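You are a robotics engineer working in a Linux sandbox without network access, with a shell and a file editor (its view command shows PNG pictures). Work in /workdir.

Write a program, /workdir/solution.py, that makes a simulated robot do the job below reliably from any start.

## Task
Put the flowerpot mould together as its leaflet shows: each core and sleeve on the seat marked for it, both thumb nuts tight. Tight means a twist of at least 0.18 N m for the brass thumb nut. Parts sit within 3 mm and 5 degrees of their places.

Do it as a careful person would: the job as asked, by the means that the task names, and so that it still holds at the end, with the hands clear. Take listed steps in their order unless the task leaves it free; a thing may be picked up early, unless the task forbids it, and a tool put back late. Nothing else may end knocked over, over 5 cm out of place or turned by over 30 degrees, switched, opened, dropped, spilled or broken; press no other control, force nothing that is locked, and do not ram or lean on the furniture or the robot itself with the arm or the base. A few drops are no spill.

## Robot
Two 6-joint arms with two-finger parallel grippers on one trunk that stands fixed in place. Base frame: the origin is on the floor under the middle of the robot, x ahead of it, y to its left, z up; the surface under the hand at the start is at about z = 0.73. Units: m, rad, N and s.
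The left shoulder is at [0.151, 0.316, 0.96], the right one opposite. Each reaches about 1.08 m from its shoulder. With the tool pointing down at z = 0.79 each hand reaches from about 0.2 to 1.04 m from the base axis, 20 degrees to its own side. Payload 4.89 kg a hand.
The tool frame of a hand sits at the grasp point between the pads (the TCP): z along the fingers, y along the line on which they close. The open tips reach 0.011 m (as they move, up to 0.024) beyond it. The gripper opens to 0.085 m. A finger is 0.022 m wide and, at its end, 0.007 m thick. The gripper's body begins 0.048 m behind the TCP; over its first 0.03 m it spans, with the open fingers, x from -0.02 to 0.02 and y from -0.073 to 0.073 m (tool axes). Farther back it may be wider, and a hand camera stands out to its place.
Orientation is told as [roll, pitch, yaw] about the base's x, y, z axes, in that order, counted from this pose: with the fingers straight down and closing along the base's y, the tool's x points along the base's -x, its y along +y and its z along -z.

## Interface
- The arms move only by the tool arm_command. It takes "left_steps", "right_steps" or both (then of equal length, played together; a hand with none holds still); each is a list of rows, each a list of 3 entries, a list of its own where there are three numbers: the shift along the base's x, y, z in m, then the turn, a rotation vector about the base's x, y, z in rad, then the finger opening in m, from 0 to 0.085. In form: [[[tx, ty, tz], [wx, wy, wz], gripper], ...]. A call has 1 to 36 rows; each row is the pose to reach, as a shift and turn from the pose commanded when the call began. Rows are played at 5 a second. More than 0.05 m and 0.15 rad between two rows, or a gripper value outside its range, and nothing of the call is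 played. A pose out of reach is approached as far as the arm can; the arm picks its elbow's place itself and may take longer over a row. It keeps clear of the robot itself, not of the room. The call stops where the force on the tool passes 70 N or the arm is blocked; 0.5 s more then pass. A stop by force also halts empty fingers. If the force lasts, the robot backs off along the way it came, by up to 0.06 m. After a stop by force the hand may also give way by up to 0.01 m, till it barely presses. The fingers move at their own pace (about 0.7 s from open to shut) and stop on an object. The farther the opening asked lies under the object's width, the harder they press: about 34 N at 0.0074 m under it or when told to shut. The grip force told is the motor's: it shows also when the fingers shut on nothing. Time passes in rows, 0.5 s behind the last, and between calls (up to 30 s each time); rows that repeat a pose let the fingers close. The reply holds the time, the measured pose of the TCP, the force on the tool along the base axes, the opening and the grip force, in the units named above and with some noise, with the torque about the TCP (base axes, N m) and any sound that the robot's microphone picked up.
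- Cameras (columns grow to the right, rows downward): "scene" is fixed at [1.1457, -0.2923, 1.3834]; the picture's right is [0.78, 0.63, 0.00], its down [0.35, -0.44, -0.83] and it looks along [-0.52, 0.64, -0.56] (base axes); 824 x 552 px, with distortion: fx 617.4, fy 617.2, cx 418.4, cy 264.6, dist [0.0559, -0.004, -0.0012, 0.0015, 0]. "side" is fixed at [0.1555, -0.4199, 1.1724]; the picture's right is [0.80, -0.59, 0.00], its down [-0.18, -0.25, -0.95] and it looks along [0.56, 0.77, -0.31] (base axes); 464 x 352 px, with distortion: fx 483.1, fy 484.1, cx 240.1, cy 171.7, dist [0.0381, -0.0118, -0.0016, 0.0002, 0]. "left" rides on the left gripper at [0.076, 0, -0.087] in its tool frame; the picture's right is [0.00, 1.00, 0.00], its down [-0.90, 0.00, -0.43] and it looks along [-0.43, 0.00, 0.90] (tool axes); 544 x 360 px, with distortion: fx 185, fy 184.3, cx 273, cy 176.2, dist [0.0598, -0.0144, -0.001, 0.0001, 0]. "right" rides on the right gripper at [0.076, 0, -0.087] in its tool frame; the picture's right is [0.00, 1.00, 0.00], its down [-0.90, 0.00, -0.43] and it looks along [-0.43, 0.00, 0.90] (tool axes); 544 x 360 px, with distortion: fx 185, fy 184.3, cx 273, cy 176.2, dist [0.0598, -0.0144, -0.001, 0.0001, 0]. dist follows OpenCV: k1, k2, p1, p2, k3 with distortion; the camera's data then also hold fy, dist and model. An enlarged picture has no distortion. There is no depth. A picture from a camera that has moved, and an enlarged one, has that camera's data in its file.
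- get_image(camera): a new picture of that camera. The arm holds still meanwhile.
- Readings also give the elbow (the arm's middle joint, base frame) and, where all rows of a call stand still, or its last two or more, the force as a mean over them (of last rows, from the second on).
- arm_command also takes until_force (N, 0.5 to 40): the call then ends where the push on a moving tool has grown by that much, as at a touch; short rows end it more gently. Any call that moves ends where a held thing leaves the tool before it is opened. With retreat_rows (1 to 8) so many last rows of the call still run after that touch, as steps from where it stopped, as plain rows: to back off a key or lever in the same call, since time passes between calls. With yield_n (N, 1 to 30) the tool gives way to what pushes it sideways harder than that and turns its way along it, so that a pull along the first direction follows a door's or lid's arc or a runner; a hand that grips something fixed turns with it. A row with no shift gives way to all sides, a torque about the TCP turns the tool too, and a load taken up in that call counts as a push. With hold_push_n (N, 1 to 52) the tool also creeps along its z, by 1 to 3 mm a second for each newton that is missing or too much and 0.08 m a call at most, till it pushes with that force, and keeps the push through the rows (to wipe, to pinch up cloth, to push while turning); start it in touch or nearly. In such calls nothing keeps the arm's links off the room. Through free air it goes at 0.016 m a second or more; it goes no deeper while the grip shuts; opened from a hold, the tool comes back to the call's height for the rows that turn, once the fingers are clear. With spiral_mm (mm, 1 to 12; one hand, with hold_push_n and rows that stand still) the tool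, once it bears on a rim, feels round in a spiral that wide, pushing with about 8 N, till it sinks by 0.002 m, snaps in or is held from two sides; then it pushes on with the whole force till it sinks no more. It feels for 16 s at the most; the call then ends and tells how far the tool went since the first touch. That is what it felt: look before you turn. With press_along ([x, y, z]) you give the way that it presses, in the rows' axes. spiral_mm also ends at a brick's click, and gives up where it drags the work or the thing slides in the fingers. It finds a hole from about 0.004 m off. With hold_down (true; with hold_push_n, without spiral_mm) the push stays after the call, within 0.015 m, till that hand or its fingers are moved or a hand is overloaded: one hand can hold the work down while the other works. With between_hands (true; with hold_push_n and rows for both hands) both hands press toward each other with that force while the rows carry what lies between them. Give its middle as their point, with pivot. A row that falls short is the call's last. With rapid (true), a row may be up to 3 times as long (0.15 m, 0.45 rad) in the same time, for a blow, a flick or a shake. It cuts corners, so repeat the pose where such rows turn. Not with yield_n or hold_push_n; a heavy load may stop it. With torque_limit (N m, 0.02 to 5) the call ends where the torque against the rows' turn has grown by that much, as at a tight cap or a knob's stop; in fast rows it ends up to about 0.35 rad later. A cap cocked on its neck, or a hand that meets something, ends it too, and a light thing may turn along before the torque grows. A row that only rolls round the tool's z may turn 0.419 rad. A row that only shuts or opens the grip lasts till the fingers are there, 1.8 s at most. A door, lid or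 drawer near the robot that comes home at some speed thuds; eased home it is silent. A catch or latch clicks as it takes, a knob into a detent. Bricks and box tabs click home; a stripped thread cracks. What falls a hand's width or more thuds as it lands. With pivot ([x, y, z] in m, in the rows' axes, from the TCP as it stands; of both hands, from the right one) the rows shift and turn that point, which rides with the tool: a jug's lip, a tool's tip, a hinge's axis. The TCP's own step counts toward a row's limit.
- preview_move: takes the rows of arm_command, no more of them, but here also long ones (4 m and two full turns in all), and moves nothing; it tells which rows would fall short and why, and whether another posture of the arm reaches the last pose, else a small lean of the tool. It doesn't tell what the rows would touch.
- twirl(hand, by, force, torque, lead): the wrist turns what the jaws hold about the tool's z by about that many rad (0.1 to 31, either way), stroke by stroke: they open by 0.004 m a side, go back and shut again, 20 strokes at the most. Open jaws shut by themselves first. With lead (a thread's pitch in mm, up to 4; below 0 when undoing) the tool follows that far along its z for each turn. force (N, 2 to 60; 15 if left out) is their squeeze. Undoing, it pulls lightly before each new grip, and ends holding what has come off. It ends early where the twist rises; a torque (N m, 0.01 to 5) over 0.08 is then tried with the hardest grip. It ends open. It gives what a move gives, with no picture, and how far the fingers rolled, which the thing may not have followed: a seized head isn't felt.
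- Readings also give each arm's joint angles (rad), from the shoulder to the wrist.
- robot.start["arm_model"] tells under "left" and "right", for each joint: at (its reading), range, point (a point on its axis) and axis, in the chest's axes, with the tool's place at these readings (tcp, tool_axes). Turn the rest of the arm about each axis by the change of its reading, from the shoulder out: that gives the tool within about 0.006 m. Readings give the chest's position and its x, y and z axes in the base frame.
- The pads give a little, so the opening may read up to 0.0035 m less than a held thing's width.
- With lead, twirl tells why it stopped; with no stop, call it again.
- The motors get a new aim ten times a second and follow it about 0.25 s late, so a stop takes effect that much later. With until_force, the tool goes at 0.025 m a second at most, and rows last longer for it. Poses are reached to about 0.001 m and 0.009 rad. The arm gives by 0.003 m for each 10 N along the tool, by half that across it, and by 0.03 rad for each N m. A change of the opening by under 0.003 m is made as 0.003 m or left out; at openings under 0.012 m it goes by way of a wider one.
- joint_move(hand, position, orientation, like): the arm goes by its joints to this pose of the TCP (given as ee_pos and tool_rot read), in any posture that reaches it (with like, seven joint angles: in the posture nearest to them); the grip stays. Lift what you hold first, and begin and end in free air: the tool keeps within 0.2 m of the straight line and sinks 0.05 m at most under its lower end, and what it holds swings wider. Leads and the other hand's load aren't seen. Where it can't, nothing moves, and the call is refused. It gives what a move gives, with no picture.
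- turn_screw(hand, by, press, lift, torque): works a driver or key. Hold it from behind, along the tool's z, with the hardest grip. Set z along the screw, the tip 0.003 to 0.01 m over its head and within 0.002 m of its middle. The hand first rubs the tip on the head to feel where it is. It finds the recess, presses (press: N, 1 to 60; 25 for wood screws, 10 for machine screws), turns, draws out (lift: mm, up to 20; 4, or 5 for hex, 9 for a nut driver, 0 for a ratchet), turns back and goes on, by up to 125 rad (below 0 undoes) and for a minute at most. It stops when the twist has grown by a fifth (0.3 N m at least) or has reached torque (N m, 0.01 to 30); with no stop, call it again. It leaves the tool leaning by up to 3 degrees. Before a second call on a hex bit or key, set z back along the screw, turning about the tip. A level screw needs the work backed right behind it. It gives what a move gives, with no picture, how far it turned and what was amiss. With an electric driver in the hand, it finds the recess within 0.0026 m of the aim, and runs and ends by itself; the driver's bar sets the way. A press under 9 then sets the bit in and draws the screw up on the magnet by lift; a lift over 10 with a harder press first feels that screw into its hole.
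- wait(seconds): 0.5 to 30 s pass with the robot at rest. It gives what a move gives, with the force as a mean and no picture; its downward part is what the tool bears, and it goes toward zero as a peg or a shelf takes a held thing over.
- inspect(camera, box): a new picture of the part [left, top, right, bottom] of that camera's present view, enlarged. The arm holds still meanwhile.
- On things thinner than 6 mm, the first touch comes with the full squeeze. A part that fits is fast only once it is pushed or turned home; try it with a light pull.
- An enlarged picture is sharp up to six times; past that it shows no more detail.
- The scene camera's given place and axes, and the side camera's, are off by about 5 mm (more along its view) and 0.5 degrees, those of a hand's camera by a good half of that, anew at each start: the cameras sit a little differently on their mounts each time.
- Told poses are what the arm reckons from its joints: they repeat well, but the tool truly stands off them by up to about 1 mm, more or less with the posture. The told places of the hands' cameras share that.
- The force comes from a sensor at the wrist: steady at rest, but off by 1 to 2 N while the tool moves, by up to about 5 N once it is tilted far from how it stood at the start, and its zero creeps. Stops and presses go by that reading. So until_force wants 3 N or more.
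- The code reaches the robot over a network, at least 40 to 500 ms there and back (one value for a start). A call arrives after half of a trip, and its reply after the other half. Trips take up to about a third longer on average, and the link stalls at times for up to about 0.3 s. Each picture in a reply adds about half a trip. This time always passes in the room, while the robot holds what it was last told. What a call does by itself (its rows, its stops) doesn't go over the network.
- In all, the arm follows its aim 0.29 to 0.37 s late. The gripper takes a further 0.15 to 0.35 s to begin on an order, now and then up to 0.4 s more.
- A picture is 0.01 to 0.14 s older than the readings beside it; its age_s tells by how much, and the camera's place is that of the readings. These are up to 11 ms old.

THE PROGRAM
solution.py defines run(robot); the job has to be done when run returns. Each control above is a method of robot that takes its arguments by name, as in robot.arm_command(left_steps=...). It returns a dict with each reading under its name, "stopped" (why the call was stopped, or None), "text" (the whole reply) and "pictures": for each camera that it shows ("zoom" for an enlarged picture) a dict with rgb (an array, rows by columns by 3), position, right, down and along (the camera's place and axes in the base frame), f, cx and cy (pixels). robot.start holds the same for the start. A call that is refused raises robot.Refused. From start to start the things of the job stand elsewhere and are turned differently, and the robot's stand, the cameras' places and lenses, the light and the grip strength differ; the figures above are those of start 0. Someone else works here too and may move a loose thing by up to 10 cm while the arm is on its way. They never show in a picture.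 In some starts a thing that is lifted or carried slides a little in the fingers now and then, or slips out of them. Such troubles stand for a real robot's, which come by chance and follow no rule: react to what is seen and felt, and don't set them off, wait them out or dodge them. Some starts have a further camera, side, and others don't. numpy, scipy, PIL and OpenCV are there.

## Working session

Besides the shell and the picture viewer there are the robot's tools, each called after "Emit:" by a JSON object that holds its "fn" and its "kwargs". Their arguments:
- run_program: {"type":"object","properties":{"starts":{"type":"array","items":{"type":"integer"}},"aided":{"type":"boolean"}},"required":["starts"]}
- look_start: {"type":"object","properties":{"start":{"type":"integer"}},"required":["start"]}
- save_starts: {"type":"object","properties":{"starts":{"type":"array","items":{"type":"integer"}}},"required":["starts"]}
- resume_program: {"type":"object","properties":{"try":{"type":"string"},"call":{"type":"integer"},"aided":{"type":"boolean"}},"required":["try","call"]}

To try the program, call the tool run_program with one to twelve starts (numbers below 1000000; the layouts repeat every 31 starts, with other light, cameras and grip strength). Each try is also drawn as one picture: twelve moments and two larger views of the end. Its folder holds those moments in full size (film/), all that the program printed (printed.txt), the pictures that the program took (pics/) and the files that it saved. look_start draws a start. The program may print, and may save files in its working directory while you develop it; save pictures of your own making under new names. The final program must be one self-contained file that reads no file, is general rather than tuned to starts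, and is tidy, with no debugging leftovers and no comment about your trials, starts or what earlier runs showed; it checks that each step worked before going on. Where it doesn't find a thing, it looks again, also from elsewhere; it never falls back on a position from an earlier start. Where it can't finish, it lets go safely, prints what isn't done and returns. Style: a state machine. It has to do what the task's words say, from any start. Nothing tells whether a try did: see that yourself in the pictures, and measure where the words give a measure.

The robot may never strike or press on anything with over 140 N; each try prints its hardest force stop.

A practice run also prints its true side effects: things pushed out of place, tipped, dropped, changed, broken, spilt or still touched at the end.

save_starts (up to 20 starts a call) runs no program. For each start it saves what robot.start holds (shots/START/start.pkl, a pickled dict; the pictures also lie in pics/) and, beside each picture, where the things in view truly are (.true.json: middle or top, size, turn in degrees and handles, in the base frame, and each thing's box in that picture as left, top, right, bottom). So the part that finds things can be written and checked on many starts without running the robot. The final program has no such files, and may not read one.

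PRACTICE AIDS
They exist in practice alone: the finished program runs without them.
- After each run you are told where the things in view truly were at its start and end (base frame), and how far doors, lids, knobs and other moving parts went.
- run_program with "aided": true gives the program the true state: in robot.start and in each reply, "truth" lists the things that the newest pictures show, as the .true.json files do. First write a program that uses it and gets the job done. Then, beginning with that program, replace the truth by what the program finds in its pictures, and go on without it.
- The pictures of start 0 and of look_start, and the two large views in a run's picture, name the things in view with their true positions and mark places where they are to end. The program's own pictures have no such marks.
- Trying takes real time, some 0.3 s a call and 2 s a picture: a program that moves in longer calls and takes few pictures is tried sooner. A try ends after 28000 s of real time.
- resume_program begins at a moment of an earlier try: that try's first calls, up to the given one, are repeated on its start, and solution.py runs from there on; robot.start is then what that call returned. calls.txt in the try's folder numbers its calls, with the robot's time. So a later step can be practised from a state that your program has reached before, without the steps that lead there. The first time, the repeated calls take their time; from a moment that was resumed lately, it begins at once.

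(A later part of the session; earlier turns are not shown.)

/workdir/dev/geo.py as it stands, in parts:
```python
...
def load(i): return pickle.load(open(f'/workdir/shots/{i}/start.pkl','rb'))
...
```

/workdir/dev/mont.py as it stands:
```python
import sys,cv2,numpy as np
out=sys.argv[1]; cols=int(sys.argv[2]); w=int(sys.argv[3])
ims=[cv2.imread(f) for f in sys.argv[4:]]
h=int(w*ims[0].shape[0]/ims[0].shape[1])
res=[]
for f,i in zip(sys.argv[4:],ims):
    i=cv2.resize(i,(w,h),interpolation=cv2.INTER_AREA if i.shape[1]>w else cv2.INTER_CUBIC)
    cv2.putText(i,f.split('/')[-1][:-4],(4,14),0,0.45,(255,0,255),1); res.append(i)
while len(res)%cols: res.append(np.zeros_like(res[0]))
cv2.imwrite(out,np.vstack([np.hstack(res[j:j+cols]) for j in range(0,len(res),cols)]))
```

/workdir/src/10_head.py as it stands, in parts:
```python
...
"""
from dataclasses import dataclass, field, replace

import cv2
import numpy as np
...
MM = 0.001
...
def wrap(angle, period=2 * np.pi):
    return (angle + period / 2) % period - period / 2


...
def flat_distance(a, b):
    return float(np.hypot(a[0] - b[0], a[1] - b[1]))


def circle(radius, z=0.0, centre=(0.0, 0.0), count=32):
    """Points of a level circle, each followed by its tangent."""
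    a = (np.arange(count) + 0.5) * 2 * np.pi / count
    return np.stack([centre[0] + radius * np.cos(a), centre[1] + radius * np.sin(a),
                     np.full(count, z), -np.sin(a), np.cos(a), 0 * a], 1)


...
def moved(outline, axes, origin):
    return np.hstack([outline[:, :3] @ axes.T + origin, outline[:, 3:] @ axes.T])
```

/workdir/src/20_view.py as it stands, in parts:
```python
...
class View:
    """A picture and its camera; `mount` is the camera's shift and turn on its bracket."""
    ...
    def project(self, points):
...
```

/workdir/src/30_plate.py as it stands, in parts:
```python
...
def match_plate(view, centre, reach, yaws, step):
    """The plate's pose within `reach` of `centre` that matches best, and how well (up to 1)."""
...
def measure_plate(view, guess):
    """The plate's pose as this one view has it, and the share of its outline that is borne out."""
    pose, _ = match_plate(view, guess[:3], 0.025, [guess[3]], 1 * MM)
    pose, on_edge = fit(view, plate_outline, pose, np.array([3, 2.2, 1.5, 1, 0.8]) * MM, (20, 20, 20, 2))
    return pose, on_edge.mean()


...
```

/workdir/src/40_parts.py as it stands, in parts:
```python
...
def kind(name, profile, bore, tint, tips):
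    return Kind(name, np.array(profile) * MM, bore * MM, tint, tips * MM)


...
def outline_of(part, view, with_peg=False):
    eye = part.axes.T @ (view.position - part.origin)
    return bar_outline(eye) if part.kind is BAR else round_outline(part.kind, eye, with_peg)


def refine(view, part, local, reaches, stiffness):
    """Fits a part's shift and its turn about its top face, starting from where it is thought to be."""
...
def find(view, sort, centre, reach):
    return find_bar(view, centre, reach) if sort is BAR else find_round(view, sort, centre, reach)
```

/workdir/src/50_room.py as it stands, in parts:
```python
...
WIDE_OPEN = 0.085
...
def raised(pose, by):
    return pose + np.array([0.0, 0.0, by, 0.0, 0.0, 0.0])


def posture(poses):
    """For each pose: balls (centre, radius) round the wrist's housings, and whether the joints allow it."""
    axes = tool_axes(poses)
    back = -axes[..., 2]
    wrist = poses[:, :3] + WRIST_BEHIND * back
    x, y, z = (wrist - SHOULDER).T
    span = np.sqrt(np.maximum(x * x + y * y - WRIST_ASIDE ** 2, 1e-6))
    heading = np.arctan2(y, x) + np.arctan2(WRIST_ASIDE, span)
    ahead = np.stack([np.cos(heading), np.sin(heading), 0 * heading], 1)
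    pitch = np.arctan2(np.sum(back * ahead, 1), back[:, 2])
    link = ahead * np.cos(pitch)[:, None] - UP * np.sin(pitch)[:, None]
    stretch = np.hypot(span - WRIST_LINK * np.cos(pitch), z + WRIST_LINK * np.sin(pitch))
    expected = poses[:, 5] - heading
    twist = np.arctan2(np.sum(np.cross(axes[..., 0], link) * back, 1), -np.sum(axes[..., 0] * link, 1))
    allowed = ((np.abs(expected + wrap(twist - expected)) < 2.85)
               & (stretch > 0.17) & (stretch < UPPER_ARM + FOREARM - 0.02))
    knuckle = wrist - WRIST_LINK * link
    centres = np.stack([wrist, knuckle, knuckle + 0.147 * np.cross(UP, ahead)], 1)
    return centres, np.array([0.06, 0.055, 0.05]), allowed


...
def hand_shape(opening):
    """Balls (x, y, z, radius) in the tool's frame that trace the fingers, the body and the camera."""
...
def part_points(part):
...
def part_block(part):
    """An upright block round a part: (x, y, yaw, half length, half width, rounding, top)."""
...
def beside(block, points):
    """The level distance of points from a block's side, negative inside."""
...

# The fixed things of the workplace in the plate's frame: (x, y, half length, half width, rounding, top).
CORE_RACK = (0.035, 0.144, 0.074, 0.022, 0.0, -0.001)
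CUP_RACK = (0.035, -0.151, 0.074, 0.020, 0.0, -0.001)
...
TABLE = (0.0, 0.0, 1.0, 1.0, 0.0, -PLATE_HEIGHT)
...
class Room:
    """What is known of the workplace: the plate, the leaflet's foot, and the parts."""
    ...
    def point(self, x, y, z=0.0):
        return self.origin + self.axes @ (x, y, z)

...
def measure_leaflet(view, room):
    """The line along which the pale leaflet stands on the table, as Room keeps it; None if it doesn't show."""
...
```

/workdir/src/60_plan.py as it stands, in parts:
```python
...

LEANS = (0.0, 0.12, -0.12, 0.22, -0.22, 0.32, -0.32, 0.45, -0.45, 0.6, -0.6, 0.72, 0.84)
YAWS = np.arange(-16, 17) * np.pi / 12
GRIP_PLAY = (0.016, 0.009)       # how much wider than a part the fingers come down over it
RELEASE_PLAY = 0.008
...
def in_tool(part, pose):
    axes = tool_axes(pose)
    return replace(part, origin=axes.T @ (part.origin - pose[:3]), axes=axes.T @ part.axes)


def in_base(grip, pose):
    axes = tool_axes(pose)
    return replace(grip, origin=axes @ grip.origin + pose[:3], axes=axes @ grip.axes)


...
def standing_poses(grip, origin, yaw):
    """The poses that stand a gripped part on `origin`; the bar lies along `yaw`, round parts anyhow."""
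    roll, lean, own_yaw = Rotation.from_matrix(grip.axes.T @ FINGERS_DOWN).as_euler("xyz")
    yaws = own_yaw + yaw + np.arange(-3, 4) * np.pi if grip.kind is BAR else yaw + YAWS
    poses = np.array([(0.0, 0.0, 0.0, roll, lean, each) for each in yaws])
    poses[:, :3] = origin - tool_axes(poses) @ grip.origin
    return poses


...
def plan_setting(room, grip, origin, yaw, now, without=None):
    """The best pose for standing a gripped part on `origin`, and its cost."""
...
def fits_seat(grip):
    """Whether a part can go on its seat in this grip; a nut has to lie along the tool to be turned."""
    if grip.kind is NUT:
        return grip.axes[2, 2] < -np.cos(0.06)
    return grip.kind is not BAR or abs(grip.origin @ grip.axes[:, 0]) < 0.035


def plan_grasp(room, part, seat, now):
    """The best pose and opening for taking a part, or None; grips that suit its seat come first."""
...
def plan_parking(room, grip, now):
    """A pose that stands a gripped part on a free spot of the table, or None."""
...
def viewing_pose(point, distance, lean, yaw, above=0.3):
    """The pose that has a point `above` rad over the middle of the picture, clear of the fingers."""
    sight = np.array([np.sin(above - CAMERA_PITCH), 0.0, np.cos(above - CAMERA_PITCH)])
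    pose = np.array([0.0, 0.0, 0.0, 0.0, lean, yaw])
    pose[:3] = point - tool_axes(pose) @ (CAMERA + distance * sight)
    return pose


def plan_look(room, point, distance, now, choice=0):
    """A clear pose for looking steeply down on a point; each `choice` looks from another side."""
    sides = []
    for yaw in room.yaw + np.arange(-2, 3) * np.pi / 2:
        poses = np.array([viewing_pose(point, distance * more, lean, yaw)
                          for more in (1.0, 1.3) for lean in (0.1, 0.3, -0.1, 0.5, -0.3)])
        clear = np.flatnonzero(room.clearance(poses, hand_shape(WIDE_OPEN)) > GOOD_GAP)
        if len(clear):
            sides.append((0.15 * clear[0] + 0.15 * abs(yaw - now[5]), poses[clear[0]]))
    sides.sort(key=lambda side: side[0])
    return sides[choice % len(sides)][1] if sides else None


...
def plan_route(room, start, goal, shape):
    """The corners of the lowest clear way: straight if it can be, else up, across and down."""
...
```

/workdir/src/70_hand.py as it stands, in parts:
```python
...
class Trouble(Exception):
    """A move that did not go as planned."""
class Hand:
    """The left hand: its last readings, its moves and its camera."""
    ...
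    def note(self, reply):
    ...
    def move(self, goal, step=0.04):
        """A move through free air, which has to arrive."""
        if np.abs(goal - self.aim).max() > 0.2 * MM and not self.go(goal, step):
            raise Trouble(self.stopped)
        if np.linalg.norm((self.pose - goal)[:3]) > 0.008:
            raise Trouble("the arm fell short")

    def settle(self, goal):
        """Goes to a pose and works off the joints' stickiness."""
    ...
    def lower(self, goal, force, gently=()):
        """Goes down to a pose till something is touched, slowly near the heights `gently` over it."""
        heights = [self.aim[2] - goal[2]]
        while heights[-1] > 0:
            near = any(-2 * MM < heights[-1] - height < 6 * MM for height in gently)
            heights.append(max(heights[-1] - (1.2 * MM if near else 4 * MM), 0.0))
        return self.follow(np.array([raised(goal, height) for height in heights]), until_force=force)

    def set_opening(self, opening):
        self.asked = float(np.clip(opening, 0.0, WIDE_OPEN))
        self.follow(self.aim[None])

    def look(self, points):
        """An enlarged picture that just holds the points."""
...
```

```bash
cd /workdir && python3 - <<'EOF'
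s=open('src/50_room.py').read()
s=s.replace('''    allowed = ((np.abs(expected + wrap(twist - expected)) < 2.85)
''','''    allowed = ((np.abs(expected + wrap(twist - expected)) < 2.9) & (np.abs(poses[:, 5] - 0.13) < 2.6)
''')
open('src/50_room.py','w').write(s)
s=open('src/60_plan.py').read()
s=s.replace("YAWS = np.arange(-16, 17) * np.pi / 12","YAWS = np.arange(-9, 11) * np.pi / 12")
s=s.replace("LEANS = (0.0, 0.12, -0.12, 0.22, -0.22, 0.32, -0.32, 0.45, -0.45, 0.6, -0.6, 0.72, 0.84)","LEANS = (0.0, 0.1, -0.1, 0.18, -0.18, 0.26, -0.26, 0.34, -0.34, 0.45, -0.45, 0.6, -0.6, 0.72, 0.84)")
s=s.replace("for yaw in room.yaw + np.arange(-2, 3) * np.pi / 2:","for yaw in room.yaw + np.array([-np.pi / 2, 0.0, np.pi / 2, 2.6]):")
s=s.replace("np.arange(-3, 4) * np.pi if","np.arange(-2, 3) * np.pi if")
open('src/60_plan.py','w').write(s)
EOF
cat > src/80_job.py <<'EOF'


# ---------------------------------------------------------------- the job

@dataclass(eq=False)
class Step:
    kind: Kind
    place: str
    seat: tuple              # in the plate's frame
    entry: float             # height over its seat at which the part meets its counterpart
    part: Part = None        # set once the part is seen to sit there
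    tries: int = 0


def leaflet_steps():
    sizes = ("small", "medium", "large")
    studs = (("left stud", STUD_Y), ("right stud", -STUD_Y))
    clamp = SPACER.height + BAR.height
    cores = [Step(sort, f"{size} seat", (0.0, y, 0.0), sort.peg) for sort, size, y in zip(CORES, sizes, SEATS)]
    return (cores[::-1]
            + [Step(sort, f"{size} seat", (0.0, y, 0.0), inner.height)
               for sort, inner, size, y in zip(SLEEVES, CORES, sizes, SEATS)]
            + [Step(SPACER, stud, (0.0, y, 0.0), STUD_HEIGHT) for stud, y in studs]
            + [Step(BAR, "studs", (0.0, 0.0, SPACER.height), STUD_HEIGHT - SPACER.height)]
            + [Step(NUT, stud, (0.0, y, clamp), STUD_HEIGHT - clamp) for stud, y in studs]
            + [Step(CUP, f"{size} sleeve's hole", (0.0, y, clamp), CUP.peg) for size, y in zip(sizes, SEATS)])


class State(Enum):
    PARK = auto()
    FIND_PLATE = auto()
    CALIBRATE = auto()
    SURVEY = auto()
    CHOOSE = auto()
    LOCATE = auto()
    GRASP = auto()
    SET_ASIDE = auto()
    CARRY = auto()
    INSERT = auto()
    TIGHTEN = auto()
    RELEASE = auto()
    CHECK = auto()
    RECOVER = auto()
    RETREAT = auto()
    DONE = auto()


RIGHT_PARK = np.array([0.45, -0.35, 1.08])
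OVERVIEWS = ((0.62, 0.33, 1.05, 0.0, 0.44, 0.0), (0.66, 0.25, 1.1, 0.0, 0.3, 0.0), (0.55, 0.35, 1.1, 0.0, 0.2, 0.0))
# Where the camera looks at the plate from: (sideways shift, distance, lean, yaw).
CALIBRATION_VIEWS = ((-0.15, 0.22, 0.25, 0.0), (0.05, 0.22, 0.25, 0.0), (0.0, 0.2, 0.55, -1.57),
                     (0.0, 0.19, 0.0, -1.57), (0.0, 0.2, -0.3, 0.0), (0.0, 0.19, 0.0, 1.57), (0.0, 0.22, 0.3, 2.5))
AREA_MIDDLE, AREA_HALF = (0.02, 0.0), 0.26
LOOSE_KINDS = SLEEVES + (SPACER, NUT)
HOVER = 0.06
THREAD_LEAD = 1.0            # mm
NUT_TORQUE = 0.26
MOST_TRIES = 5


class Assembly:
    """The state machine: each state is the method of its name and gives the next state."""

    def __init__(self, robot):
        self.robot = robot
        self.hand = Hand(robot)
        self.steps = leaflet_steps()
        self.plate = self.room = None
        self.step = self.part = self.grip = None

    def run(self):
        state = State.PARK
        while state is not State.DONE:
            try:
                state = getattr(self, state.name.lower())()
            except (Trouble, self.robot.Refused) as trouble:
                print(f"{state.name}: {trouble}")
                state = State.DONE if state is State.RETREAT else State.RECOVER

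    # ------------------------------------------------------------ helpers

    def loose(self, sort):
        seated = [step.part for step in self.steps]
        return [part for part in self.room.parts if part.kind is sort and part not in seated]

    def wanted(self, sort):
        return sum(step.kind is sort and step.part is None for step in self.steps)

    def seat(self):
        return self.room.point(*self.step.seat)

    def travel(self, goal):
        shape = hand_shape(self.hand.opening if self.grip else min(self.hand.asked, WIDE_OPEN))
        if self.grip:
            shape = np.vstack([shape, np.pad(part_points(self.grip), ((0, 0), (0, 1)))])
        route = None if goal is None else plan_route(self.room, self.hand.aim, goal, shape)
        if route is None:
            raise Trouble("no clear way")
        for corner in route:
            self.hand.move(corner)

    def look_round(self, centre, half):
        """A picture of the square round a point of the table, with the parts that stand in it."""
        return self.hand.look(np.array([centre + self.room.axes @ (x, y, z)
                                        for x in (-half, half) for y in (-half, half) for z in (0.0, SPACER.height)]))

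    def detect(self, view, centre, reach, kinds):
        """Enters the loose parts that a picture shows within `reach` of a point, and gives them."""
        room, found = self.room, []
        for sort in kinds:
            rack = {CUP: CUP_RACK}.get(sort, CORE_RACK) if sort.peg else TABLE
            if beside((*room.point(*rack[:2])[:2], room.yaw, *rack[2:]), centre) < 1.42 * reach:
                found += [part for part in find(view, sort, np.append(centre[:2], room.origin[2] + rack[-1]), reach)
                          if room.support(part.origin) is rack and room.distance(part.origin, floor=np.inf) > 0]
        fresh = []
        for part in sorted(found, key=lambda part: -part.support):
            rivals = [other for other in room.parts if overlap(part, other)]
            if all(other in self.loose(other.kind) and other not in fresh
                   and (other.kind is part.kind or other.support < part.support) for other in rivals):
                room.parts = [other for other in room.parts if other not in rivals] + [part]
                fresh.append(part)
        return fresh

    def scan(self, centre, choice):
        """Looks over a quarter of the work area."""
        room, half = self.room, AREA_HALF / 2
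        self.hand.set_opening(WIDE_OPEN)
        self.travel(plan_look(room, centre, 0.38, self.hand.aim, choice))
        if self.wanted(BAR):
            self.detect(self.look_round(centre, half + 0.06), centre, half + 0.01, [BAR])
        for x, y in ((-1, -1), (-1, 1), (1, 1), (1, -1)):
            tile = centre + room.axes @ (x * half / 2, y * half / 2, 0.0)
            kinds = [sort for sort in LOOSE_KINDS + CORES + (CUP,) if self.wanted(sort)]
            self.detect(self.look_round(tile, half / 2 + 0.015), tile, half / 2 + 0.005, kinds)

    def quarters(self):
        return [self.room.point(AREA_MIDDLE[0] + x * AREA_HALF / 2, AREA_MIDDLE[1] + y * AREA_HALF / 2, -PLATE_HEIGHT)
                for x, y in ((1, 1), (1, -1), (-1, -1), (-1, 1))]

    def measure_grip(self):
        """Sees how the part lies in the fingers now."""
        hand, sort = self.hand, self.grip.kind
        if abs(hand.opening - 2 * sort.radius + 1.5 * MM) > 3 * MM:
            raise Trouble(f"the {sort.name} is not in the hand")
        part = in_base(self.grip, hand.pose)
        points = part_points(part)
        view = hand.look(np.vstack([points + (8 * MM, 8 * MM, 0), points - (8 * MM, 8 * MM, 0)]))
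        stiffness = STANDING[:5] + (1.0,) if sort is BAR else STANDING
        part = refine(view, part, outline_of(part, view), (2.5, 1.5, 0.8, 0.5), stiffness)
        debug('grip', view, part, (in_tool(part, hand.pose).origin - self.grip.origin) * 1000)
        if part.support > 0.4:
            self.grip = in_tool(part, hand.pose)

    def setting_pose(self):
        return plan_setting(self.room, self.grip, self.seat(), self.room.yaw + np.pi / 2, self.hand.aim)

    def height_over_seat(self):
        return in_base(self.grip, self.hand.pose).origin[2] - self.seat()[2]

    def let_go(self):
        """Opens the fingers a little and draws them up; gives the part where it was left."""
        hand = self.hand
        part = in_base(self.grip, hand.pose)
        self.grip = None
        hand.set_opening(2 * part.kind.radius + RELEASE_PLAY)
        self.room.parts.append(part)
        hand.move(raised(hand.aim, HOVER), 0.02)
        return part

    # ------------------------------------------------------------ states

    def park(self):
        shift = RIGHT_PARK - self.robot.start["right_ee_pos"]
        count = int(np.linalg.norm(shift) / 0.045) + 1
        self.robot.arm_command(right_steps=[[(shift * (k + 1) / count).tolist(), [0.0, 0.0, 0.0], WIDE_OPEN]
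                                            for k in range(count)])
        return State.FIND_PLATE

    def find_plate(self):
        middle = np.array([0.59, 0.36, TABLE_GUESS + PLATE_HEIGHT])
        for pose in OVERVIEWS:
            self.hand.move(np.array(pose))
            view = self.hand.look(middle + np.array([(-0.2, -0.28, 0.0), (0.2, 0.28, 0.0)]))
            guess, score = match_plate(view, middle, 0.22, wrap(np.arange(60) * np.pi / 30), 3 * MM)
            if score > 0.6:
                self.plate, _ = measure_plate(view, guess)
                return State.CALIBRATE
        print("the base plate is not to be seen")
        return State.RETREAT

    def calibrate(self):
        room, views, poses = Room(self.plate), [], []
        for shift, distance, lean, yaw in CALIBRATION_VIEWS:
            self.hand.move(viewing_pose(room.point(0.0, shift), distance, lean, room.yaw + yaw, 0.2))
            view = self.hand.look(np.array([room.point(x, y) for x in (-0.045, 0.045) for y in (-0.105, 0.105)]))
            pose, support = measure_plate(view, self.plate)
            debug('plate', pose, support)
            if support > 0.4:
                views.append(view)
                poses.append(pose)
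        if len(views) < 4:
            raise Trouble("the base plate could not be measured")
        self.hand.mount, self.plate, miss = calibrate(views, poses)
        debug('calibrated', self.hand.mount * 1000, self.plate, miss)
        if miss > 1.0:
            raise Trouble("the views of the base plate disagree")
        self.room = Room(self.plate)
        return State.SURVEY

    def survey(self):
        room = self.room
        foot = room.point(0.27, 0.0, -PLATE_HEIGHT)
        for choice in range(3):
            self.travel(plan_look(room, room.point(0.14, 0.0, -PLATE_HEIGHT), 0.36, self.hand.aim, choice))
            line = measure_leaflet(self.look_round(foot, 0.13), room)
            debug('leaflet', line)
            if line:
                room.leaflet = line
                break
        for choice in range(2):
            for centre in self.quarters():
                if not choice or any(len(self.loose(step.kind)) < self.wanted(step.kind) for step in self.steps):
                    self.scan(centre, choice)
        debug('survey', [(p.kind.name, np.round(p.origin[:2] * 1000).tolist(), round(p.support, 2)) for p in room.parts])
        return State.CHOOSE

    def choose(self):
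        self.step = next((step for step in self.steps if step.part is None), None)
        if self.step is None or self.step.tries >= MOST_TRIES:
            return State.RETREAT
        self.step.tries += 1
        sort = self.step.kind
        last = self.part.origin if self.part and self.part.kind is sort else self.hand.pose
        for centre in sorted(self.quarters(), key=lambda centre: flat_distance(centre, last)):
            if not self.loose(sort):
                self.scan(centre, self.step.tries)
        if not self.loose(sort):
            return State.CHOOSE
        self.part = max(self.loose(sort), key=lambda part: part.support)
        return State.LOCATE

    def locate(self):
        """Looks at the chosen part and its neighbours, and wider if it has gone from there."""
        room, sort, centre = self.room, self.part.kind, self.part.origin
        kinds = [other for other in LOOSE_KINDS + CORES + (CUP, BAR) if self.wanted(other)]
        room.parts.remove(self.part)
        self.hand.set_opening(WIDE_OPEN)
        for choice, (reach, distance) in enumerate(((0.06, 0.22), (0.12, 0.34), (0.12, 0.3))):
            self.travel(plan_look(room, centre, distance, self.hand.aim, choice // 2))
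            view = self.look_round(centre, max(reach + 0.02, 0.11 * (sort is BAR)))
            found = [part for part in self.detect(view, centre, reach, kinds) if part.kind is sort]
            if found:
                self.part = min(found, key=lambda part: flat_distance(part.origin, centre))
                debug('located', view, self.part, (self.part.origin - centre) * 1000)
                return State.GRASP if flat_distance(self.part.origin, centre) < 0.02 else State.LOCATE
        return State.CHOOSE

    def grasp(self):
        hand, room, part = self.hand, self.room, self.part
        plan = plan_grasp(room, part, self.seat(), hand.aim)
        if plan is None:
            raise Trouble(f"no room to take the {part.kind.name}")
        pose, hand.asked = plan
        debug('plan', pose, hand.asked)
        self.travel(raised(pose, HOVER))
        view = self.look_round(part.origin, 0.1 if part.kind is BAR else part.kind.radius + 0.012)
        seen = find(view, part.kind, part.origin, 0.01)
        if not seen or flat_distance(seen[0].origin, part.origin) > 4 * MM:
            return State.LOCATE
        debug('close', view, seen[0], (seen[0].origin - part.origin) * 1000)
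        pose[:2] += (seen[0].origin - part.origin)[:2]
        part.origin = seen[0].origin
        hand.move(raised(pose, part.kind.height + 0.008 - part.kind.tips))
        if not hand.lower(pose, 6.0, [0.0]) and hand.pose[2] - pose[2] > 1.5 * MM:
            raise Trouble("the fingers met something")
        hand.settle(pose)
        hand.set_opening(2 * part.kind.radius - SQUEEZE)
        debug('gripped', hand.opening, hand.force, (hand.pose - pose) * 1000)
        if abs(hand.opening - 2 * part.kind.radius + 1.5 * MM) > 3 * MM:
            raise Trouble(f"the {part.kind.name} is not in the hand")
        self.grip = in_tool(part, hand.pose)
        self.grip.origin[1] = 0.0
        room.parts.remove(part)
        hand.move(raised(hand.aim, part.kind.peg + 0.02), 0.01)
        return State.CARRY if fits_seat(self.grip) and self.setting_pose()[1] < 3.0 + 9 * bool(part.kind.peg) else State.SET_ASIDE

    def set_aside(self):
        """Stands the part on a free spot, from where it can be taken in a better grip."""
        hand = self.hand
        pose = plan_parking(self.room, self.grip, hand.aim)
        if pose is None:
            raise Trouble("no free spot")
        self.travel(raised(pose, 0.025))
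        hand.lower(raised(pose, -3 * MM), 3.0, [3 * MM])
        debug('aside', (hand.pose - pose) * 1000, hand.force)
        self.part = self.let_go()
        self.part.origin[2] = self.room.table
        return State.LOCATE

    def carry(self):
        self.travel(raised(self.setting_pose()[0], self.step.entry + 0.02))
        self.measure_grip()
        return State.INSERT

    def insert(self):
        hand, step = self.hand, self.step
        pose, _ = self.setting_pose()
        hand.settle(raised(pose, step.entry + 4 * MM))
        debug('over', (hand.pose - pose) * 1000, hand.force)
        hand.lower(raised(pose, -3 * MM), 5.0, [3 * MM, step.entry + 3 * MM])
        debug('lowered', (hand.pose - pose) * 1000, hand.force, hand.stopped)
        if step.kind is NUT:
            return State.TIGHTEN
        if self.height_over_seat() > 1.5 * MM:
            reply = self.robot.arm_command(left_steps=[[[0.0] * 3, [0.0] * 3, hand.asked]] * 3, hold_push_n=10,
                                           spiral_mm=3, press_along=[0.0, 0.0, -1.0])
            hand.note(reply)
            hand.aim = hand.pose
            debug('spiral', (hand.pose - pose) * 1000, hand.force, reply['text'])
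        return State.RELEASE

    def tighten(self):
        hand = self.hand
        for _ in range(3):
            reply = self.robot.twirl(hand="left", by=31, force=20, torque=NUT_TORQUE, lead=THREAD_LEAD)
            hand.note(reply)
            hand.aim = hand.pose
            debug('twirl', self.height_over_seat() * 1000, {k: v for k, v in reply.items() if 'right' not in k and 'chest' not in k and k != 'truth'})
            if hand.stopped:
                break
        return State.RELEASE

    def release(self):
        self.part = self.let_go()
        return State.CHECK

    def check(self):
        sort, seat = self.step.kind, self.seat()
        view = self.look_round(seat, 0.1 if sort is BAR else sort.radius + 0.012)
        seen = find(view, sort, seat, 0.01)
        debug('check', view, seen[0] if seen else self.part, (seen[0].origin - seat) * 1000 if seen else None)
        self.part.origin = seat
        self.step.part = self.part
        return State.CHOOSE

    def recover(self):
        return State.RETREAT

    def retreat(self):
        self.hand.move(raised(self.hand.aim, 0.1))
        for step in self.steps:
            if step.part is None:
                print(f"not done: {step.kind.name} on the {step.place}")
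        return State.DONE


def run(robot):
    Assembly(robot).run()
EOF
python3 - <<'EOF'
s=open('/workdir/src/10_head.py').read()
s=s.replace("from dataclasses import dataclass, field, replace\n","from dataclasses import dataclass, field, replace\nfrom enum import Enum, auto\n")
open('/workdir/src/10_head.py','w').write(s)
s=open('/workdir/src/50_room.py').read()
s=s.replace('''# The fixed things of''','''def overlap(a, b):
    """Whether two parts would take up the same room on the table."""
    a, b = (b, a) if b.kind is BAR else (a, b)
    return beside(part_block(a), b.at(b.kind.height / 2)) < b.kind.radius - 3 * MM


# The fixed things of''')
open('/workdir/src/50_room.py','w').write(s)
EOF
cat > dev/tail.py <<'EOF'


# ================================================================ development only
import pickle as _pickle, traceback as _traceback, builtins as _builtins
np.set_printoptions(suppress=True, linewidth=250, precision=2)
_LOG, _SHOTS, _NOW = [], [], [0.0]

def print(*a):
    _LOG.append(f"{_NOW[0]:.0f} ** " + " ".join(map(str, a))); _builtins.print(*a)

def _draw(view, part, name):
    im = np.clip(255 * (view.rgb / 255) ** 0.8, 0, 255).astype(np.uint8)[:, :, ::-1].copy()
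    for u, v in view.project(moved(outline_of(part, view), part.axes, part.origin)[:, :3]):
        if abs(u) < 2000 and abs(v) < 2000: cv2.circle(im, (int(u * 16), int(v * 16)), 16, (255, 0, 255), -1, cv2.LINE_AA, 4)
    cv2.imwrite(name, im)

def debug(tag, *a):
    a = list(a)
    if a and isinstance(a[0], View):
        view, part = a[:2]
        name = f"d{len(_SHOTS):03d}_{tag}.jpg"
        _draw(view, part, name)
        _SHOTS.append((tag, view.picture, view.mount, part.kind.name, part.origin.copy(), part.axes.copy()))
        a = [name, part.kind.name, f"s{part.support:.2f}"] + a[2:]
    _LOG.append(f"{_NOW[0]:.0f} {tag} " + " ".join(np.array2string(x, precision=4 if np.abs(x).max() < 3.2 and tag in ('plan', 'plate', 'calibrated') else 2) if isinstance(x, np.ndarray) else str(x) for x in a))

_vinit = View.__init__
def _init(self, picture, mount=None):
    _vinit(self, picture, mount); self.picture, self.mount = picture, mount
View.__init__ = _init

class _Recorder:
    def __init__(s, robot):
        s.robot = robot; s.start = robot.start; s.Refused = robot.Refused; s.log = [('start', {}, robot.start)]
    def __getattr__(s, name):
        def call(**kw):
            r = getattr(s.robot, name)(**kw)
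            s.log.append((name, kw, r)); _NOW[0] = r.get('time_s', _NOW[0])
            if r.get('stopped'): _LOG.append(f"{_NOW[0]:.0f} #{len(s.log) - 1} stopped: {r['stopped']}")
            if 'sound' in r.get('text', '') or 'heard' in r.get('text', ''): _LOG.append(f"{_NOW[0]:.0f} #{len(s.log) - 1} " + ' | '.join(l for l in r['text'].split('\n') if 'sound' in l or 'heard' in l))
            return r
        return call

def run(robot):
    rec = _Recorder(robot)
    job = Assembly(rec)
    for st in State:
        if hasattr(job, st.name.lower()):
            def wrapped(f=getattr(job, st.name.lower()), st=st):
                _LOG.append(f"{_NOW[0]:.0f} #{len(rec.log) - 1} > {st.name} {job.step.kind.name if job.step else ''}")
                return f()
            setattr(job, st.name.lower(), wrapped)
    try:
        job.run()
    except Exception:
        print(_traceback.format_exc())
    open('log.txt', 'w').write('\n'.join(_LOG) + '\n')
    _pickle.dump(rec.log, open('rec.pkl', 'wb')); _pickle.dump(_SHOTS, open('shots.pkl', 'wb'))
EOF
cat > dev/build.sh <<'EOF'
#!/bin/bash
cd /workdir; cat src/*.py dev/tail.py > solution.py; python3 -c "import solution" && wc -l solution.py
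EOF
chmod +x dev/build.sh; dev/build.sh; python3 - <<'EOF'
import pickle,numpy as np
log=pickle.load(open('/workdir/runs/007_start3/log.pkl','rb'))
print({k:v for k,v in log[0]['pic'].items() if k!='rgb'});print({k:v for k,v in log[1]['pic'].items() if k!='rgb'})
EOF
```

```text
1280 solution.py
{'position': array([0.5867, 0.3291, 1.1604]), 'right': array([0.0027, 1.    , 0.0021]), 'down': array([ 1.    , -0.0027,  0.005 ]), 'along': array([ 0.005 ,  0.0021, -1.    ]), 'f': 185.0, 'cx': 273.0, 'cy': 176.2, 'fy': 184.3, 'dist': array([ 0.0598, -0.0144, -0.001 ,  0.0001,  0.    ]), 'model': 'radial', 'age_s': 0.046}
{'position': array([0.5866, 0.3291, 1.1603]), 'right': array([0.0027, 1.    , 0.002 ]), 'down': array([ 1.    , -0.0027,  0.0052]), 'along': array([ 0.0052,  0.002 , -1.    ]), 'f': 380.1, 'cx': 246.9, 'cy': 177.2, 'age_s': 0.036}
```

Emit:
{"fn": "run_program", "kwargs": {"starts": [4,16]}}

```text
start 4: the program ran to its end; ended at 482 s after 262 calls; force stops 0; side effects: none; picture: runs/009_start4/film.png
truly, at the start (base frame, m): small brass core middle [0.683, 0.5, 0.748], turned -90.0 degrees; yellow mould sleeve middle [0.873, 0.264, 0.747], turned -65.0 degrees; white pouring cup middle [0.628, 0.205, 0.745], turned -90.0 degrees; medium brass core middle [0.738, 0.5, 0.749], turned -90.0 degrees; red mould sleeve middle [0.758, 0.139, 0.747], turned -77.0 degrees; white pouring cup middle [0.683, 0.205, 0.745], turned -90.0 degrees; large brass core middle [0.628, 0.5, 0.751], turned -90.0 degrees; blue mould sleeve middle [0.521, 0.362, 0.747], turned -10.0 degrees; white pouring cup middle [0.738, 0.205, 0.745], turned -90.0 degrees; black clamp bar middle [0.798, 0.329, 0.735], turned -84.0 degrees; steel spacer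 middle [0.603, 0.442, 0.747], turned 45.0 degrees; steel spacer middle [0.883, 0.325, 0.747], turned -15.0 degrees; brass thumb nut middle [0.741, 0.381, 0.737], turned -86.0 degrees; brass thumb nut middle [0.734, 0.44, 0.737], turned -83.0 degrees; green door panel middle [0.635, 0.035, 0.789], turned -90.0 degrees; glazed wall pane middle [0.675, 0.035, 0.789], turned -90.0 degrees
truly, at the end (base frame, m): small brass core middle [0.648, 0.398, 0.749], turned -76.0 degrees; yellow mould sleeve middle [0.649, 0.398, 0.761], turned -64.0 degrees; white pouring cup middle [0.628, 0.205, 0.745], turned -90.0 degrees; medium brass core middle [0.648, 0.355, 0.75], turned 59.0 degrees; red mould sleeve middle [0.648, 0.355, 0.761], turned -77.0 degrees; white pouring cup middle [0.683, 0.205, 0.745], turned -90.0 degrees; large brass core middle [0.648, 0.312, 0.752], turned 120.0 degrees; blue mould sleeve middle [0.648, 0.312, 0.761], turned -10.0 degrees; white pouring cup middle [0.738, 0.205, 0.745], turned -90.0 degrees; black clamp bar middle [0.648, 0.355, 0.783], turned -90.0 degrees; steel spacer middle [0.648, 0.277, 0.761], turned 156.0 degrees; steel spacer middle [0.648, 0.433, 0.761], turned -23.0 degrees; brass thumb nut middle [0.741, 0.381, 0.737], turned -86.0 degrees; brass thumb nut middle [0.816, 0.405, 0.737], turned -89.0 degrees; mould leaflet middle [1.014, 0.369, 0.863], turned -92.0 degrees; grooved white post middle [0.817, 0.074, 0.801], turned -90.0 degrees
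GRASP: the thumb nut is not in the hand
not done: thumb nut on the left stud
not done: thumb nut on the right stud
not done: pouring cup on the small sleeve's hole
not done: pouring cup on the medium sleeve's hole
not done: pouring cup on the large sleeve's hole

start 16: the program ran to its end; ended at 218 s after 142 calls; force stops 0; side effects: none; picture: runs/009_start16/film.png
truly, at the start (base frame, m): small brass core middle [0.533, 0.5, 0.748], turned -90.0 degrees; yellow mould sleeve middle [0.628, 0.416, 0.747], turned 126.0 degrees; white pouring cup middle [0.478, 0.205, 0.745], turned -90.0 degrees; medium brass core middle [0.588, 0.5, 0.749], turned -90.0 degrees; red mould sleeve middle [0.672, 0.537, 0.747], turned -9.0 degrees; white pouring cup middle [0.533, 0.205, 0.745], turned -90.0 degrees; large brass core middle [0.478, 0.5, 0.751], turned -90.0 degrees; blue mould sleeve middle [0.689, 0.329, 0.747], turned -110.0 degrees; white pouring cup middle [0.588, 0.205, 0.745], turned -90.0 degrees; black clamp bar middle [0.362, 0.281, 0.735], turned -128.0 degrees; steel spacer middle [0.658, 0.276, 0.747], turned 74.0 degrees; steel spacer middle [0.562, 0.337, 0.747], turned 42.0 degrees; brass thumb nut middle [0.594, 0.287, 0.737], turned 143.0 degrees; brass thumb nut middle [0.393, 0.45, 0.737], turned 30.0 degrees; glazed wall pane middle [0.561, 0.035, 0.789], turned -90.0 degrees; glazed wall pane middle [0.525, 0.035, 0.789], turned -90.0 degrees
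truly, at the end (base frame, m): small brass core middle [0.498, 0.398, 0.749], turned 90.0 degrees; yellow mould sleeve middle [0.558, 0.38, 0.747], turned 122.0 degrees; white pouring cup middle [0.478, 0.205, 0.745], turned -90.0 degrees; medium brass core middle [0.498, 0.355, 0.75], turned 135.0 degrees; red mould sleeve middle [0.672, 0.537, 0.747], turned -9.0 degrees; white pouring cup middle [0.533, 0.205, 0.745], turned -90.0 degrees; large brass core middle [0.498, 0.312, 0.752], turned 135.0 degrees; blue mould sleeve middle [0.689, 0.329, 0.747], turned -110.0 degrees; white pouring cup middle [0.588, 0.205, 0.745], turned -90.0 degrees; black clamp bar middle [0.362, 0.281, 0.735], turned -128.0 degrees; steel spacer middle [0.658, 0.276, 0.747], turned 74.0 degrees; steel spacer middle [0.562, 0.337, 0.747], turned 42.0 degrees; brass thumb nut middle [0.594, 0.287, 0.737], turned 143.0 degrees; brass thumb nut middle [0.393, 0.45, 0.737], turned 30.0 degrees; mould leaflet middle [0.844, 0.341, 0.863], turned -89.0 degrees; grooved white post middle [0.667, 0.074, 0.801], turned -90.0 degrees
GRASP: the yellow sleeve is not in the hand
not done: yellow sleeve on the small seat
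not done: red sleeve on the medium seat
not done: blue sleeve on the large seat
not done: spacer on the left stud
not done: spacer on the right stud
not done: clamp bar on the studs
not done: thumb nut on the left stud
not done: thumb nut on the right stud
not done: pouring cup on the small sleeve's hole
not done: pouring cup on the medium sleeve's hole
not done: pouring cup on the large sleeve's hole
```

```bash
cd /workdir && cut -c1-230 runs/009_start4/log.txt | grep -v '>' | head -130; tail -12 runs/009_start16/log.txt; grep -n 'survey\|calibrated\|leaflet' runs/009_start16/log.txt | cut -c1-900
```

```text
9 plate [ 0.6522  0.3505  0.7469 -0.0015] 0.9964285714285714
12 plate [ 0.6519  0.3508  0.7466 -0.0011] 0.9964285714285714
17 plate [ 0.6443  0.3516  0.7459 -0.0011] 0.9892857142857143
19 plate [ 0.6442  0.3533  0.7474 -0.0018] 0.9857142857142858
24 plate [ 0.6502  0.3508  0.7481 -0.0027] 0.9357142857142857
29 plate [ 0.6534  0.3578  0.7474 -0.0016] 0.9607142857142857
32 plate [ 0.649   0.361   0.7469 -0.0018] 0.9821428571428571
32 calibrated [ 4.45 -3.61  1.87  0.22 -0.99  1.43] [0.6488 0.3554 0.7442 0.    ] 0.15341572641005125
35 leaflet (np.float64(0.2720000000000001), np.float64(0.04000000000000031))
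72 survey [('thumb nut', [736.0, 440.0], 1.0), ('thumb nut', [742.0, 381.0], 1.0), ('medium core', [739.0, 501.0], 0.75), ('small core', [684.0, 501.0], 0.72), ('clamp bar', [798.0, 329.0], 0.78), ('pouring cup', [684.0, 205.0], 0
80 located d000_located.jpg large core s0.78 [-0.02 -0.33  0.  ]
80 plan [ 0.6278  0.4984  0.7711  0.      0.34   -2.0944] 0.042
84 close d001_close.jpg large core s0.93 [-0.09 -0.37  0.  ]
92 gripped 0.0256 [-0.1  0.4  0. ] [-0.07 -0.17 -0.09  2.    2.    1.37]
105 grip d002_grip.jpg large core s0.81 [-1.01 -0.73 -0.37]
113 over [ 0.44 -0.47 13.01  3.    4.    2.18] [ 0.3 -0.4 -0.1]
117 #68 stopped: stopped in row 15 (left hand): the force on the tool changed by as much as was asked; the commanded pose now lies on the row's line, as far along as the tool got
117 lowered [-0.16 -0.07  0.11 -2.    2.    0.18] [ 0.4 -0.7  1.2] stopped in row 15 (left hand): the force on the tool changed by as much as was asked; the commanded pose now lies on the row's line, as far along as the tool got
120 check d003_check.jpg large core s0.80 [-0.18  0.12  0.  ]
131 located d004_located.jpg medium core s1.00 [-0.16 -0.15  0.  ]
131 plan [ 0.7402  0.4983  0.7713  0.      0.34   -1.0472] 0.038
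134 close d005_close.jpg medium core s1.00 [ 0.15 -0.16 -0.  ]
142 gripped 0.0216 [-1.4 -1.   0.2] [-0.19 -0.36 -0.62  3.   -5.    0.18]
156 grip d006_grip.jpg medium core s0.83 [-0.62 -0.62 -0.22]
163 over [ 0.3   0.   13.    2.    2.   -3.82] [ 0.2 -0.6  0.2]
167 #93 stopped: stopped in row 15 (left hand): the force on the tool changed by as much as was asked; the commanded pose now lies on the row's line, as far along as the tool got
167 lowered [ 0.3   0.2   0.1   2.    2.   -3.82] [ 0.3 -0.4  1.4] stopped in row 15 (left hand): the force on the tool changed by as much as was asked; the commanded pose now lies on the row's line, as far along as the tool got
171 check d007_check.jpg medium core s0.80 [-0.   -0.05  0.  ]
181 located d008_located.jpg small core s0.90 [-0.29  0.35 -0.  ]
181 plan [ 0.6839  0.5001  0.7712  0.     -0.26    1.309 ] 0.034
193 close d009_close.jpg small core s0.90 [ 0.05  0.12 -0.  ]
206 gripped 0.0176 [-0.4  0.  -0.2] [-0.17 -0.19  0.18  0.   -7.   -2.02]
215 grip d010_grip.jpg small core s0.89 [ 0.64 -1.09 -0.18]
217 over [-0.24 -0.03 13.31  2.   -7.    3.18] [-1.  -0.7 -0.3]
221 #120 stopped: stopped in row 16 (left hand): the force on the tool changed by as much as was asked; the commanded pose now lies on the row's line, as far along as the tool got
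221 lowered [ 0.26 -0.33 -0.09  2.   -7.    3.18] [-0.9 -0.8  0.6] stopped in row 16 (left hand): the force on the tool changed by as much as was asked; the commanded pose now lies on the row's line, as far along as the tool got
225 check d011_check.jpg small core s0.82 [-0.12  0.2   0.  ]
230 located d012_located.jpg yellow sleeve s1.00 [-0.25  0.07  0.  ]
230 plan [0.8736 0.2639 0.766  0.     0.     1.5708] 0.046
233 close d013_close.jpg yellow sleeve s1.00 [ 0.04 -0.19 -0.  ]
241 gripped 0.0296 [-0.3 -0.4 -0.5] [ 0.03  0.14  0.02 -3.    0.    2.18]
246 grip d014_grip.jpg yellow sleeve s0.92 [-0.38 -0.59  0.  ]
248 over [ 0.17  0.24 22.8   0.    0.    2.18] [-0.5 -0.2 -0.1]
253 #137 stopped: stopped in row 17 (left hand): the force on the tool changed by as much as was asked; the commanded pose now lies on the row's line, as far along as the tool got
253 lowered [ 0.37  0.14  0.    0.   -1.    2.18] [-0.6 -0.3  0.7] stopped in row 17 (left hand): the force on the tool changed by as much as was asked; the commanded pose now lies on the row's line, as far along as the tool got
257 check d015_check.jpg yellow sleeve s0.97 [ 0.43  0.16 -0.  ]
262 located d016_located.jpg red sleeve s0.99 [-0.01 -0.22  0.  ]
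262 plan [0.7595 0.1378 0.7672 0.     0.18   1.5708] 0.05
265 close d017_close.jpg red sleeve s0.99 [-0.27  0.18 -0.  ]
278 gripped 0.0336 [ 0.  -0.1  0.2] [-0.37  0.4  -0.09 -2.    2.    2.18]
286 grip d018_grip.jpg red sleeve s0.94 [-0.17 -0.87 -0.03]
288 over [ 0.11 -0.09 25.7   0.   -2.    2.18] [ 0.  -0.2  0.4]
292 #159 stopped: stopped in row 17 (left hand): the force on the tool changed by as much as was asked; the commanded pose now lies on the row's line, as far along as the tool got
292 lowered [ 0.61  0.11 -0.1   0.   -2.    2.18] [-0.1  0.   1.1] stopped in row 17 (left hand): the force on the tool changed by as much as was asked; the commanded pose now lies on the row's line, as far along as the tool got
296 check d019_check.jpg red sleeve s0.97 [ 0.3  0.1 -0. ]
300 located d020_located.jpg blue sleeve s0.88 [-0.22 -0.64 -0.  ]
300 plan [0.5223 0.3619 0.7651 0.     0.     1.5708] 0.054
303 close d021_close.jpg blue sleeve s0.96 [-0.03 -0.08 -0.  ]
317 gripped 0.0372 [ 0.  -0.4  0.1] [-0.53 -0.02  0.27 -2.    2.    3.18]
324 grip d022_grip.jpg blue sleeve s0.88 [-0.18 -0.72  0.  ]
330 over [-0.15 -0.1  28.8   0.    1.    3.18] [-0.3 -0.2  0. ]
334 #184 stopped: stopped in row 19 (left hand): the force on the tool changed by as much as was asked; the commanded pose now lies on the row's line, as far along as the tool got
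334 lowered [ 0.25 -0.2  -0.1   0.   -0.    3.18] [-0.5 -0.4  0.8] stopped in row 19 (left hand): the force on the tool changed by as much as was asked; the commanded pose now lies on the row's line, as far along as the tool got
338 check d023_check.jpg blue sleeve s0.94 [-0.09 -0.18 -0.  ]
344 located d024_located.jpg spacer s0.96 [-0.12  0.03  0.  ]
344 plan [0.8836 0.3252 0.7668 0.     0.     1.5708] 0.032
347 close d025_close.jpg spacer s0.99 [-0.03  0.25  0.  ]
354 gripped 0.0152 [-0.2 -0.3  0.6] [-0.07  0.12  0.43 -2.    4.   -1.82]
358 grip d026_grip.jpg spacer s0.82 [-0.26 -0.47 -0.  ]
366 over [ 0.21  0.24 54.4  -0.    0.   -1.82] [-0.5 -0.2 -0.2]
373 #205 stopped: stopped in row 12 (left hand): the force on the tool changed by as much as was asked; the commanded pose now lies on the row's line, as far along as the tool got
373 lowered [-0.09  0.24  0.    2.    0.   -1.82] [0.  0.1 0.8] stopped in row 12 (left hand): the force on the tool changed by as much as was asked; the commanded pose now lies on the row's line, as far along as the tool got
377 check d027_check.jpg spacer s0.91 [0.04 0.7  0.  ]
383 located d028_located.jpg spacer s0.78 [-0.15  0.05  0.  ]
383 plan [ 0.6033  0.4428  0.7677  0.      0.1    -0.2618] 0.032
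387 close d029_close.jpg spacer s0.96 [ 0.37 -0.34  0.  ]
400 gripped 0.0148 [-0.5 -0.4  0.3] [ 0.37  0.14 -0.25  1.    1.   -0.22]
407 grip d030_grip.jpg spacer s0.78 [-0.39 -0.75 -0.04]
409 over [-0.02  0.22 54.6  -3.   -1.   -2.82] [-0.1 -0.1  0.3]
416 #227 stopped: stopped in row 12 (left hand): the force on the tool changed by as much as was asked; the commanded pose now lies on the row's line, as far along as the tool got
416 lowered [ 0.08  0.22  0.2  -3.   -1.   -2.82] [0.1 0.  1.3] stopped in row 12 (left hand): the force on the tool changed by as much as was asked; the commanded pose now lies on the row's line, as far along as the tool got
420 check d031_check.jpg spacer s0.88 [-0.03 -0.22 -0.  ]
425 located d032_located.jpg clamp bar s0.93 [ 0.21 -0.3  -0.  ]
425 plan [0.7987 0.3288 0.7554 0.     0.     1.6754] 0.052000000000000005
428 close d033_close.jpg clamp bar s0.94 [-0.14  0.04 -0.  ]
436 gripped 0.036 [-0.5 -0.2  0.5] [ 0.15 -0.23 -0.57  2.    2.   -1.43]
441 grip d034_grip.jpg clamp bar s0.88 [ 0.2  -0.97 -0.  ]
449 over [ 0.39  0.56 20.3   1.01  5.   -0.91] [-0.2  0.  -1.6]
452 #248 stopped: stopped in row 10 (left hand): the force on the tool changed by as much as was asked; the commanded pose now lies on the row's line, as far along as the tool got
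452 lowered [ 0.09  0.06  9.1   1.01  3.   -0.91] [0.2 0.1 0.8] stopped in row 10 (left hand): the force on the tool changed by as much as was asked; the commanded pose now lies on the row's line, as far along as the tool got
455 #249 stopped: stopped in row 3 (left hand): it sank and bears again, or is held from two sides; the commanded pose is now the measured one
455 spiral [-0.21  0.06 -0.1   0.01 12.   -1.91] [-0.1 -0.7  1.2] time_s: 455.4
left_ee_pos: [0.6477, 0.3554, 0.8027]
left_tool_rot: [0.002, 0.014, 1.57]
left_ft_force: [-0.1, -0.7, 1.2]
left_mean force: [-1.0, -0.33, 4.87]
left_ft_torque: [-0.21, -0.02, 0.02]
left_opening: 0.036
left_gripper_force: 25.8
left_joint angles: [-0.126, 0.51, 0.0, 1.878, 2.384, 1.557, 1.445]
left_elbow: [0.2672, 0.439, 1.331]
right_ee_pos: [0.4499, -0.3502, 1.0793]
right_tool_rot: [0.0, 0.0, 0.0]
right_ft_force: [-0.4, 0.4, -0.1]
right_mean force: [-0.27, 0.23, -0.03]
right_ft_torque: [-0.05, -0.05, 0.0]
right_opening: 0.0852
right_gripper_force: 0.0
right_joint angles: [-0.168, -0.278, 0.0, 1.969, 1.691, 1.571, -0.168]
right_elbow: [-0.0541, -0.394, 1.369]
left joints allow a turn about the tool's z of: [4.363, -1.571]
the left tool went since the first touch: [0.0, 0.0001, -0.0093]
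chest position: [-0.0001, 0.0002, 0.9601]
chest axes: [[1.0, 0.0, 0.0], [0.0, 1.0, 0.0], [0.0, 0.0, 1.0]]
stopped in row 3 (left hand): it sank and bears again, or is held from two sides; the commanded pose is now the measured one
459 check d035_check.jpg clamp bar s0.85 [-0.22  0.31 -0.  ]
470 located d036_located.jpg thumb nut s1.00 [-0.01 -0.12 -0.  ]
470 plan [ 0.7353  0.4406  0.7568  0.      0.     -1.5708] 0.042
473 close d037_close.jpg thumb nut s0.99 [ 0.2  -0.26 -0.  ]
480 gripped 0.0176 [ 0.1 -0.1  0.3] [-0.01  0.1   0.2  -2.    3.    1.78]
480 ** GRASP: the thumb nut is not in the hand
482 ** not done: thumb nut on the left stud
482 ** not done: thumb nut on the right stud
482 ** not done: pouring cup on the small sleeve's hole
482 ** not done: pouring cup on the medium sleeve's hole
482 ** not done: pouring cup on the large sleeve's hole
216 #141 > RETREAT yellow sleeve
218 ** not done: yellow sleeve on the small seat
218 ** not done: red sleeve on the medium seat
218 ** not done: blue sleeve on the large seat
218 ** not done: spacer on the left stud
218 ** not done: spacer on the right stud
218 ** not done: clamp bar on the studs
218 ** not done: thumb nut on the left stud
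218 ** not done: thumb nut on the right stud
218 ** not done: pouring cup on the small sleeve's hole
218 ** not done: pouring cup on the medium sleeve's hole
218 ** not done: pouring cup on the large sleeve's hole
11:28 calibrated [  1.8    0.9   -0.42  -1.01   0.09 -10.15] [ 0.4979  0.355   0.7438 -0.0028] 0.25264703210974115
13:30 leaflet (np.float64(0.25200000000000006), np.float64(-0.01999999999999974))
14:51 survey [('yellow sleeve', [628.0, 415.0], 0.96), ('small core', [534.0, 499.0], 0.93), ('medium core', [589.0, 499.0], 0.93), ('red sleeve', [673.0, 535.0], 0.97), ('pouring cup', [588.0, 204.0], 0.99), ('pouring cup', [533.0, 204.0], 0.96), ('spacer', [563.0, 336.0], 0.96), ('thumb nut', [594.0, 286.0], 0.94), ('spacer', [659.0, 275.0], 0.91), ('blue sleeve', [690.0, 328.0], 0.9), ('clamp bar', [363.0, 280.0], 0.86), ('pouring cup', [478.0, 203.0], 1.0), ('large core', [478.0, 499.0], 0.93), ('thumb nut', [394.0, 450.0], 0.78)]
```

```bash
cd /workdir; ls -la --time-style=full-iso solution.py runs/009_start4/log.txt runs/009_start16/log.txt; cd runs/009_start4; python3 ../../dev/mont.py ../../dev/m.png 4 400 d002_grip.jpg d006_grip.jpg d010_grip.jpg d014_grip.jpg d026_grip.jpg d034_grip.jpg d003_check.jpg d015_check.jpg d027_check.jpg d035_check.jpg d037_close.jpg d029_close.jpg; du -sh .
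```

```text
-rw-r--r-- 1 agent agent  5299 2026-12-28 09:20:47.247800019 +0000 runs/009_start16/log.txt
-rw-r--r-- 1 agent agent 12632 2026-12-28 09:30:40.881547386 +0000 runs/009_start4/log.txt
-rw-r--r-- 1 agent agent 59431 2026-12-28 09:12:18.915404699 +0000 solution.py
82M	.
```

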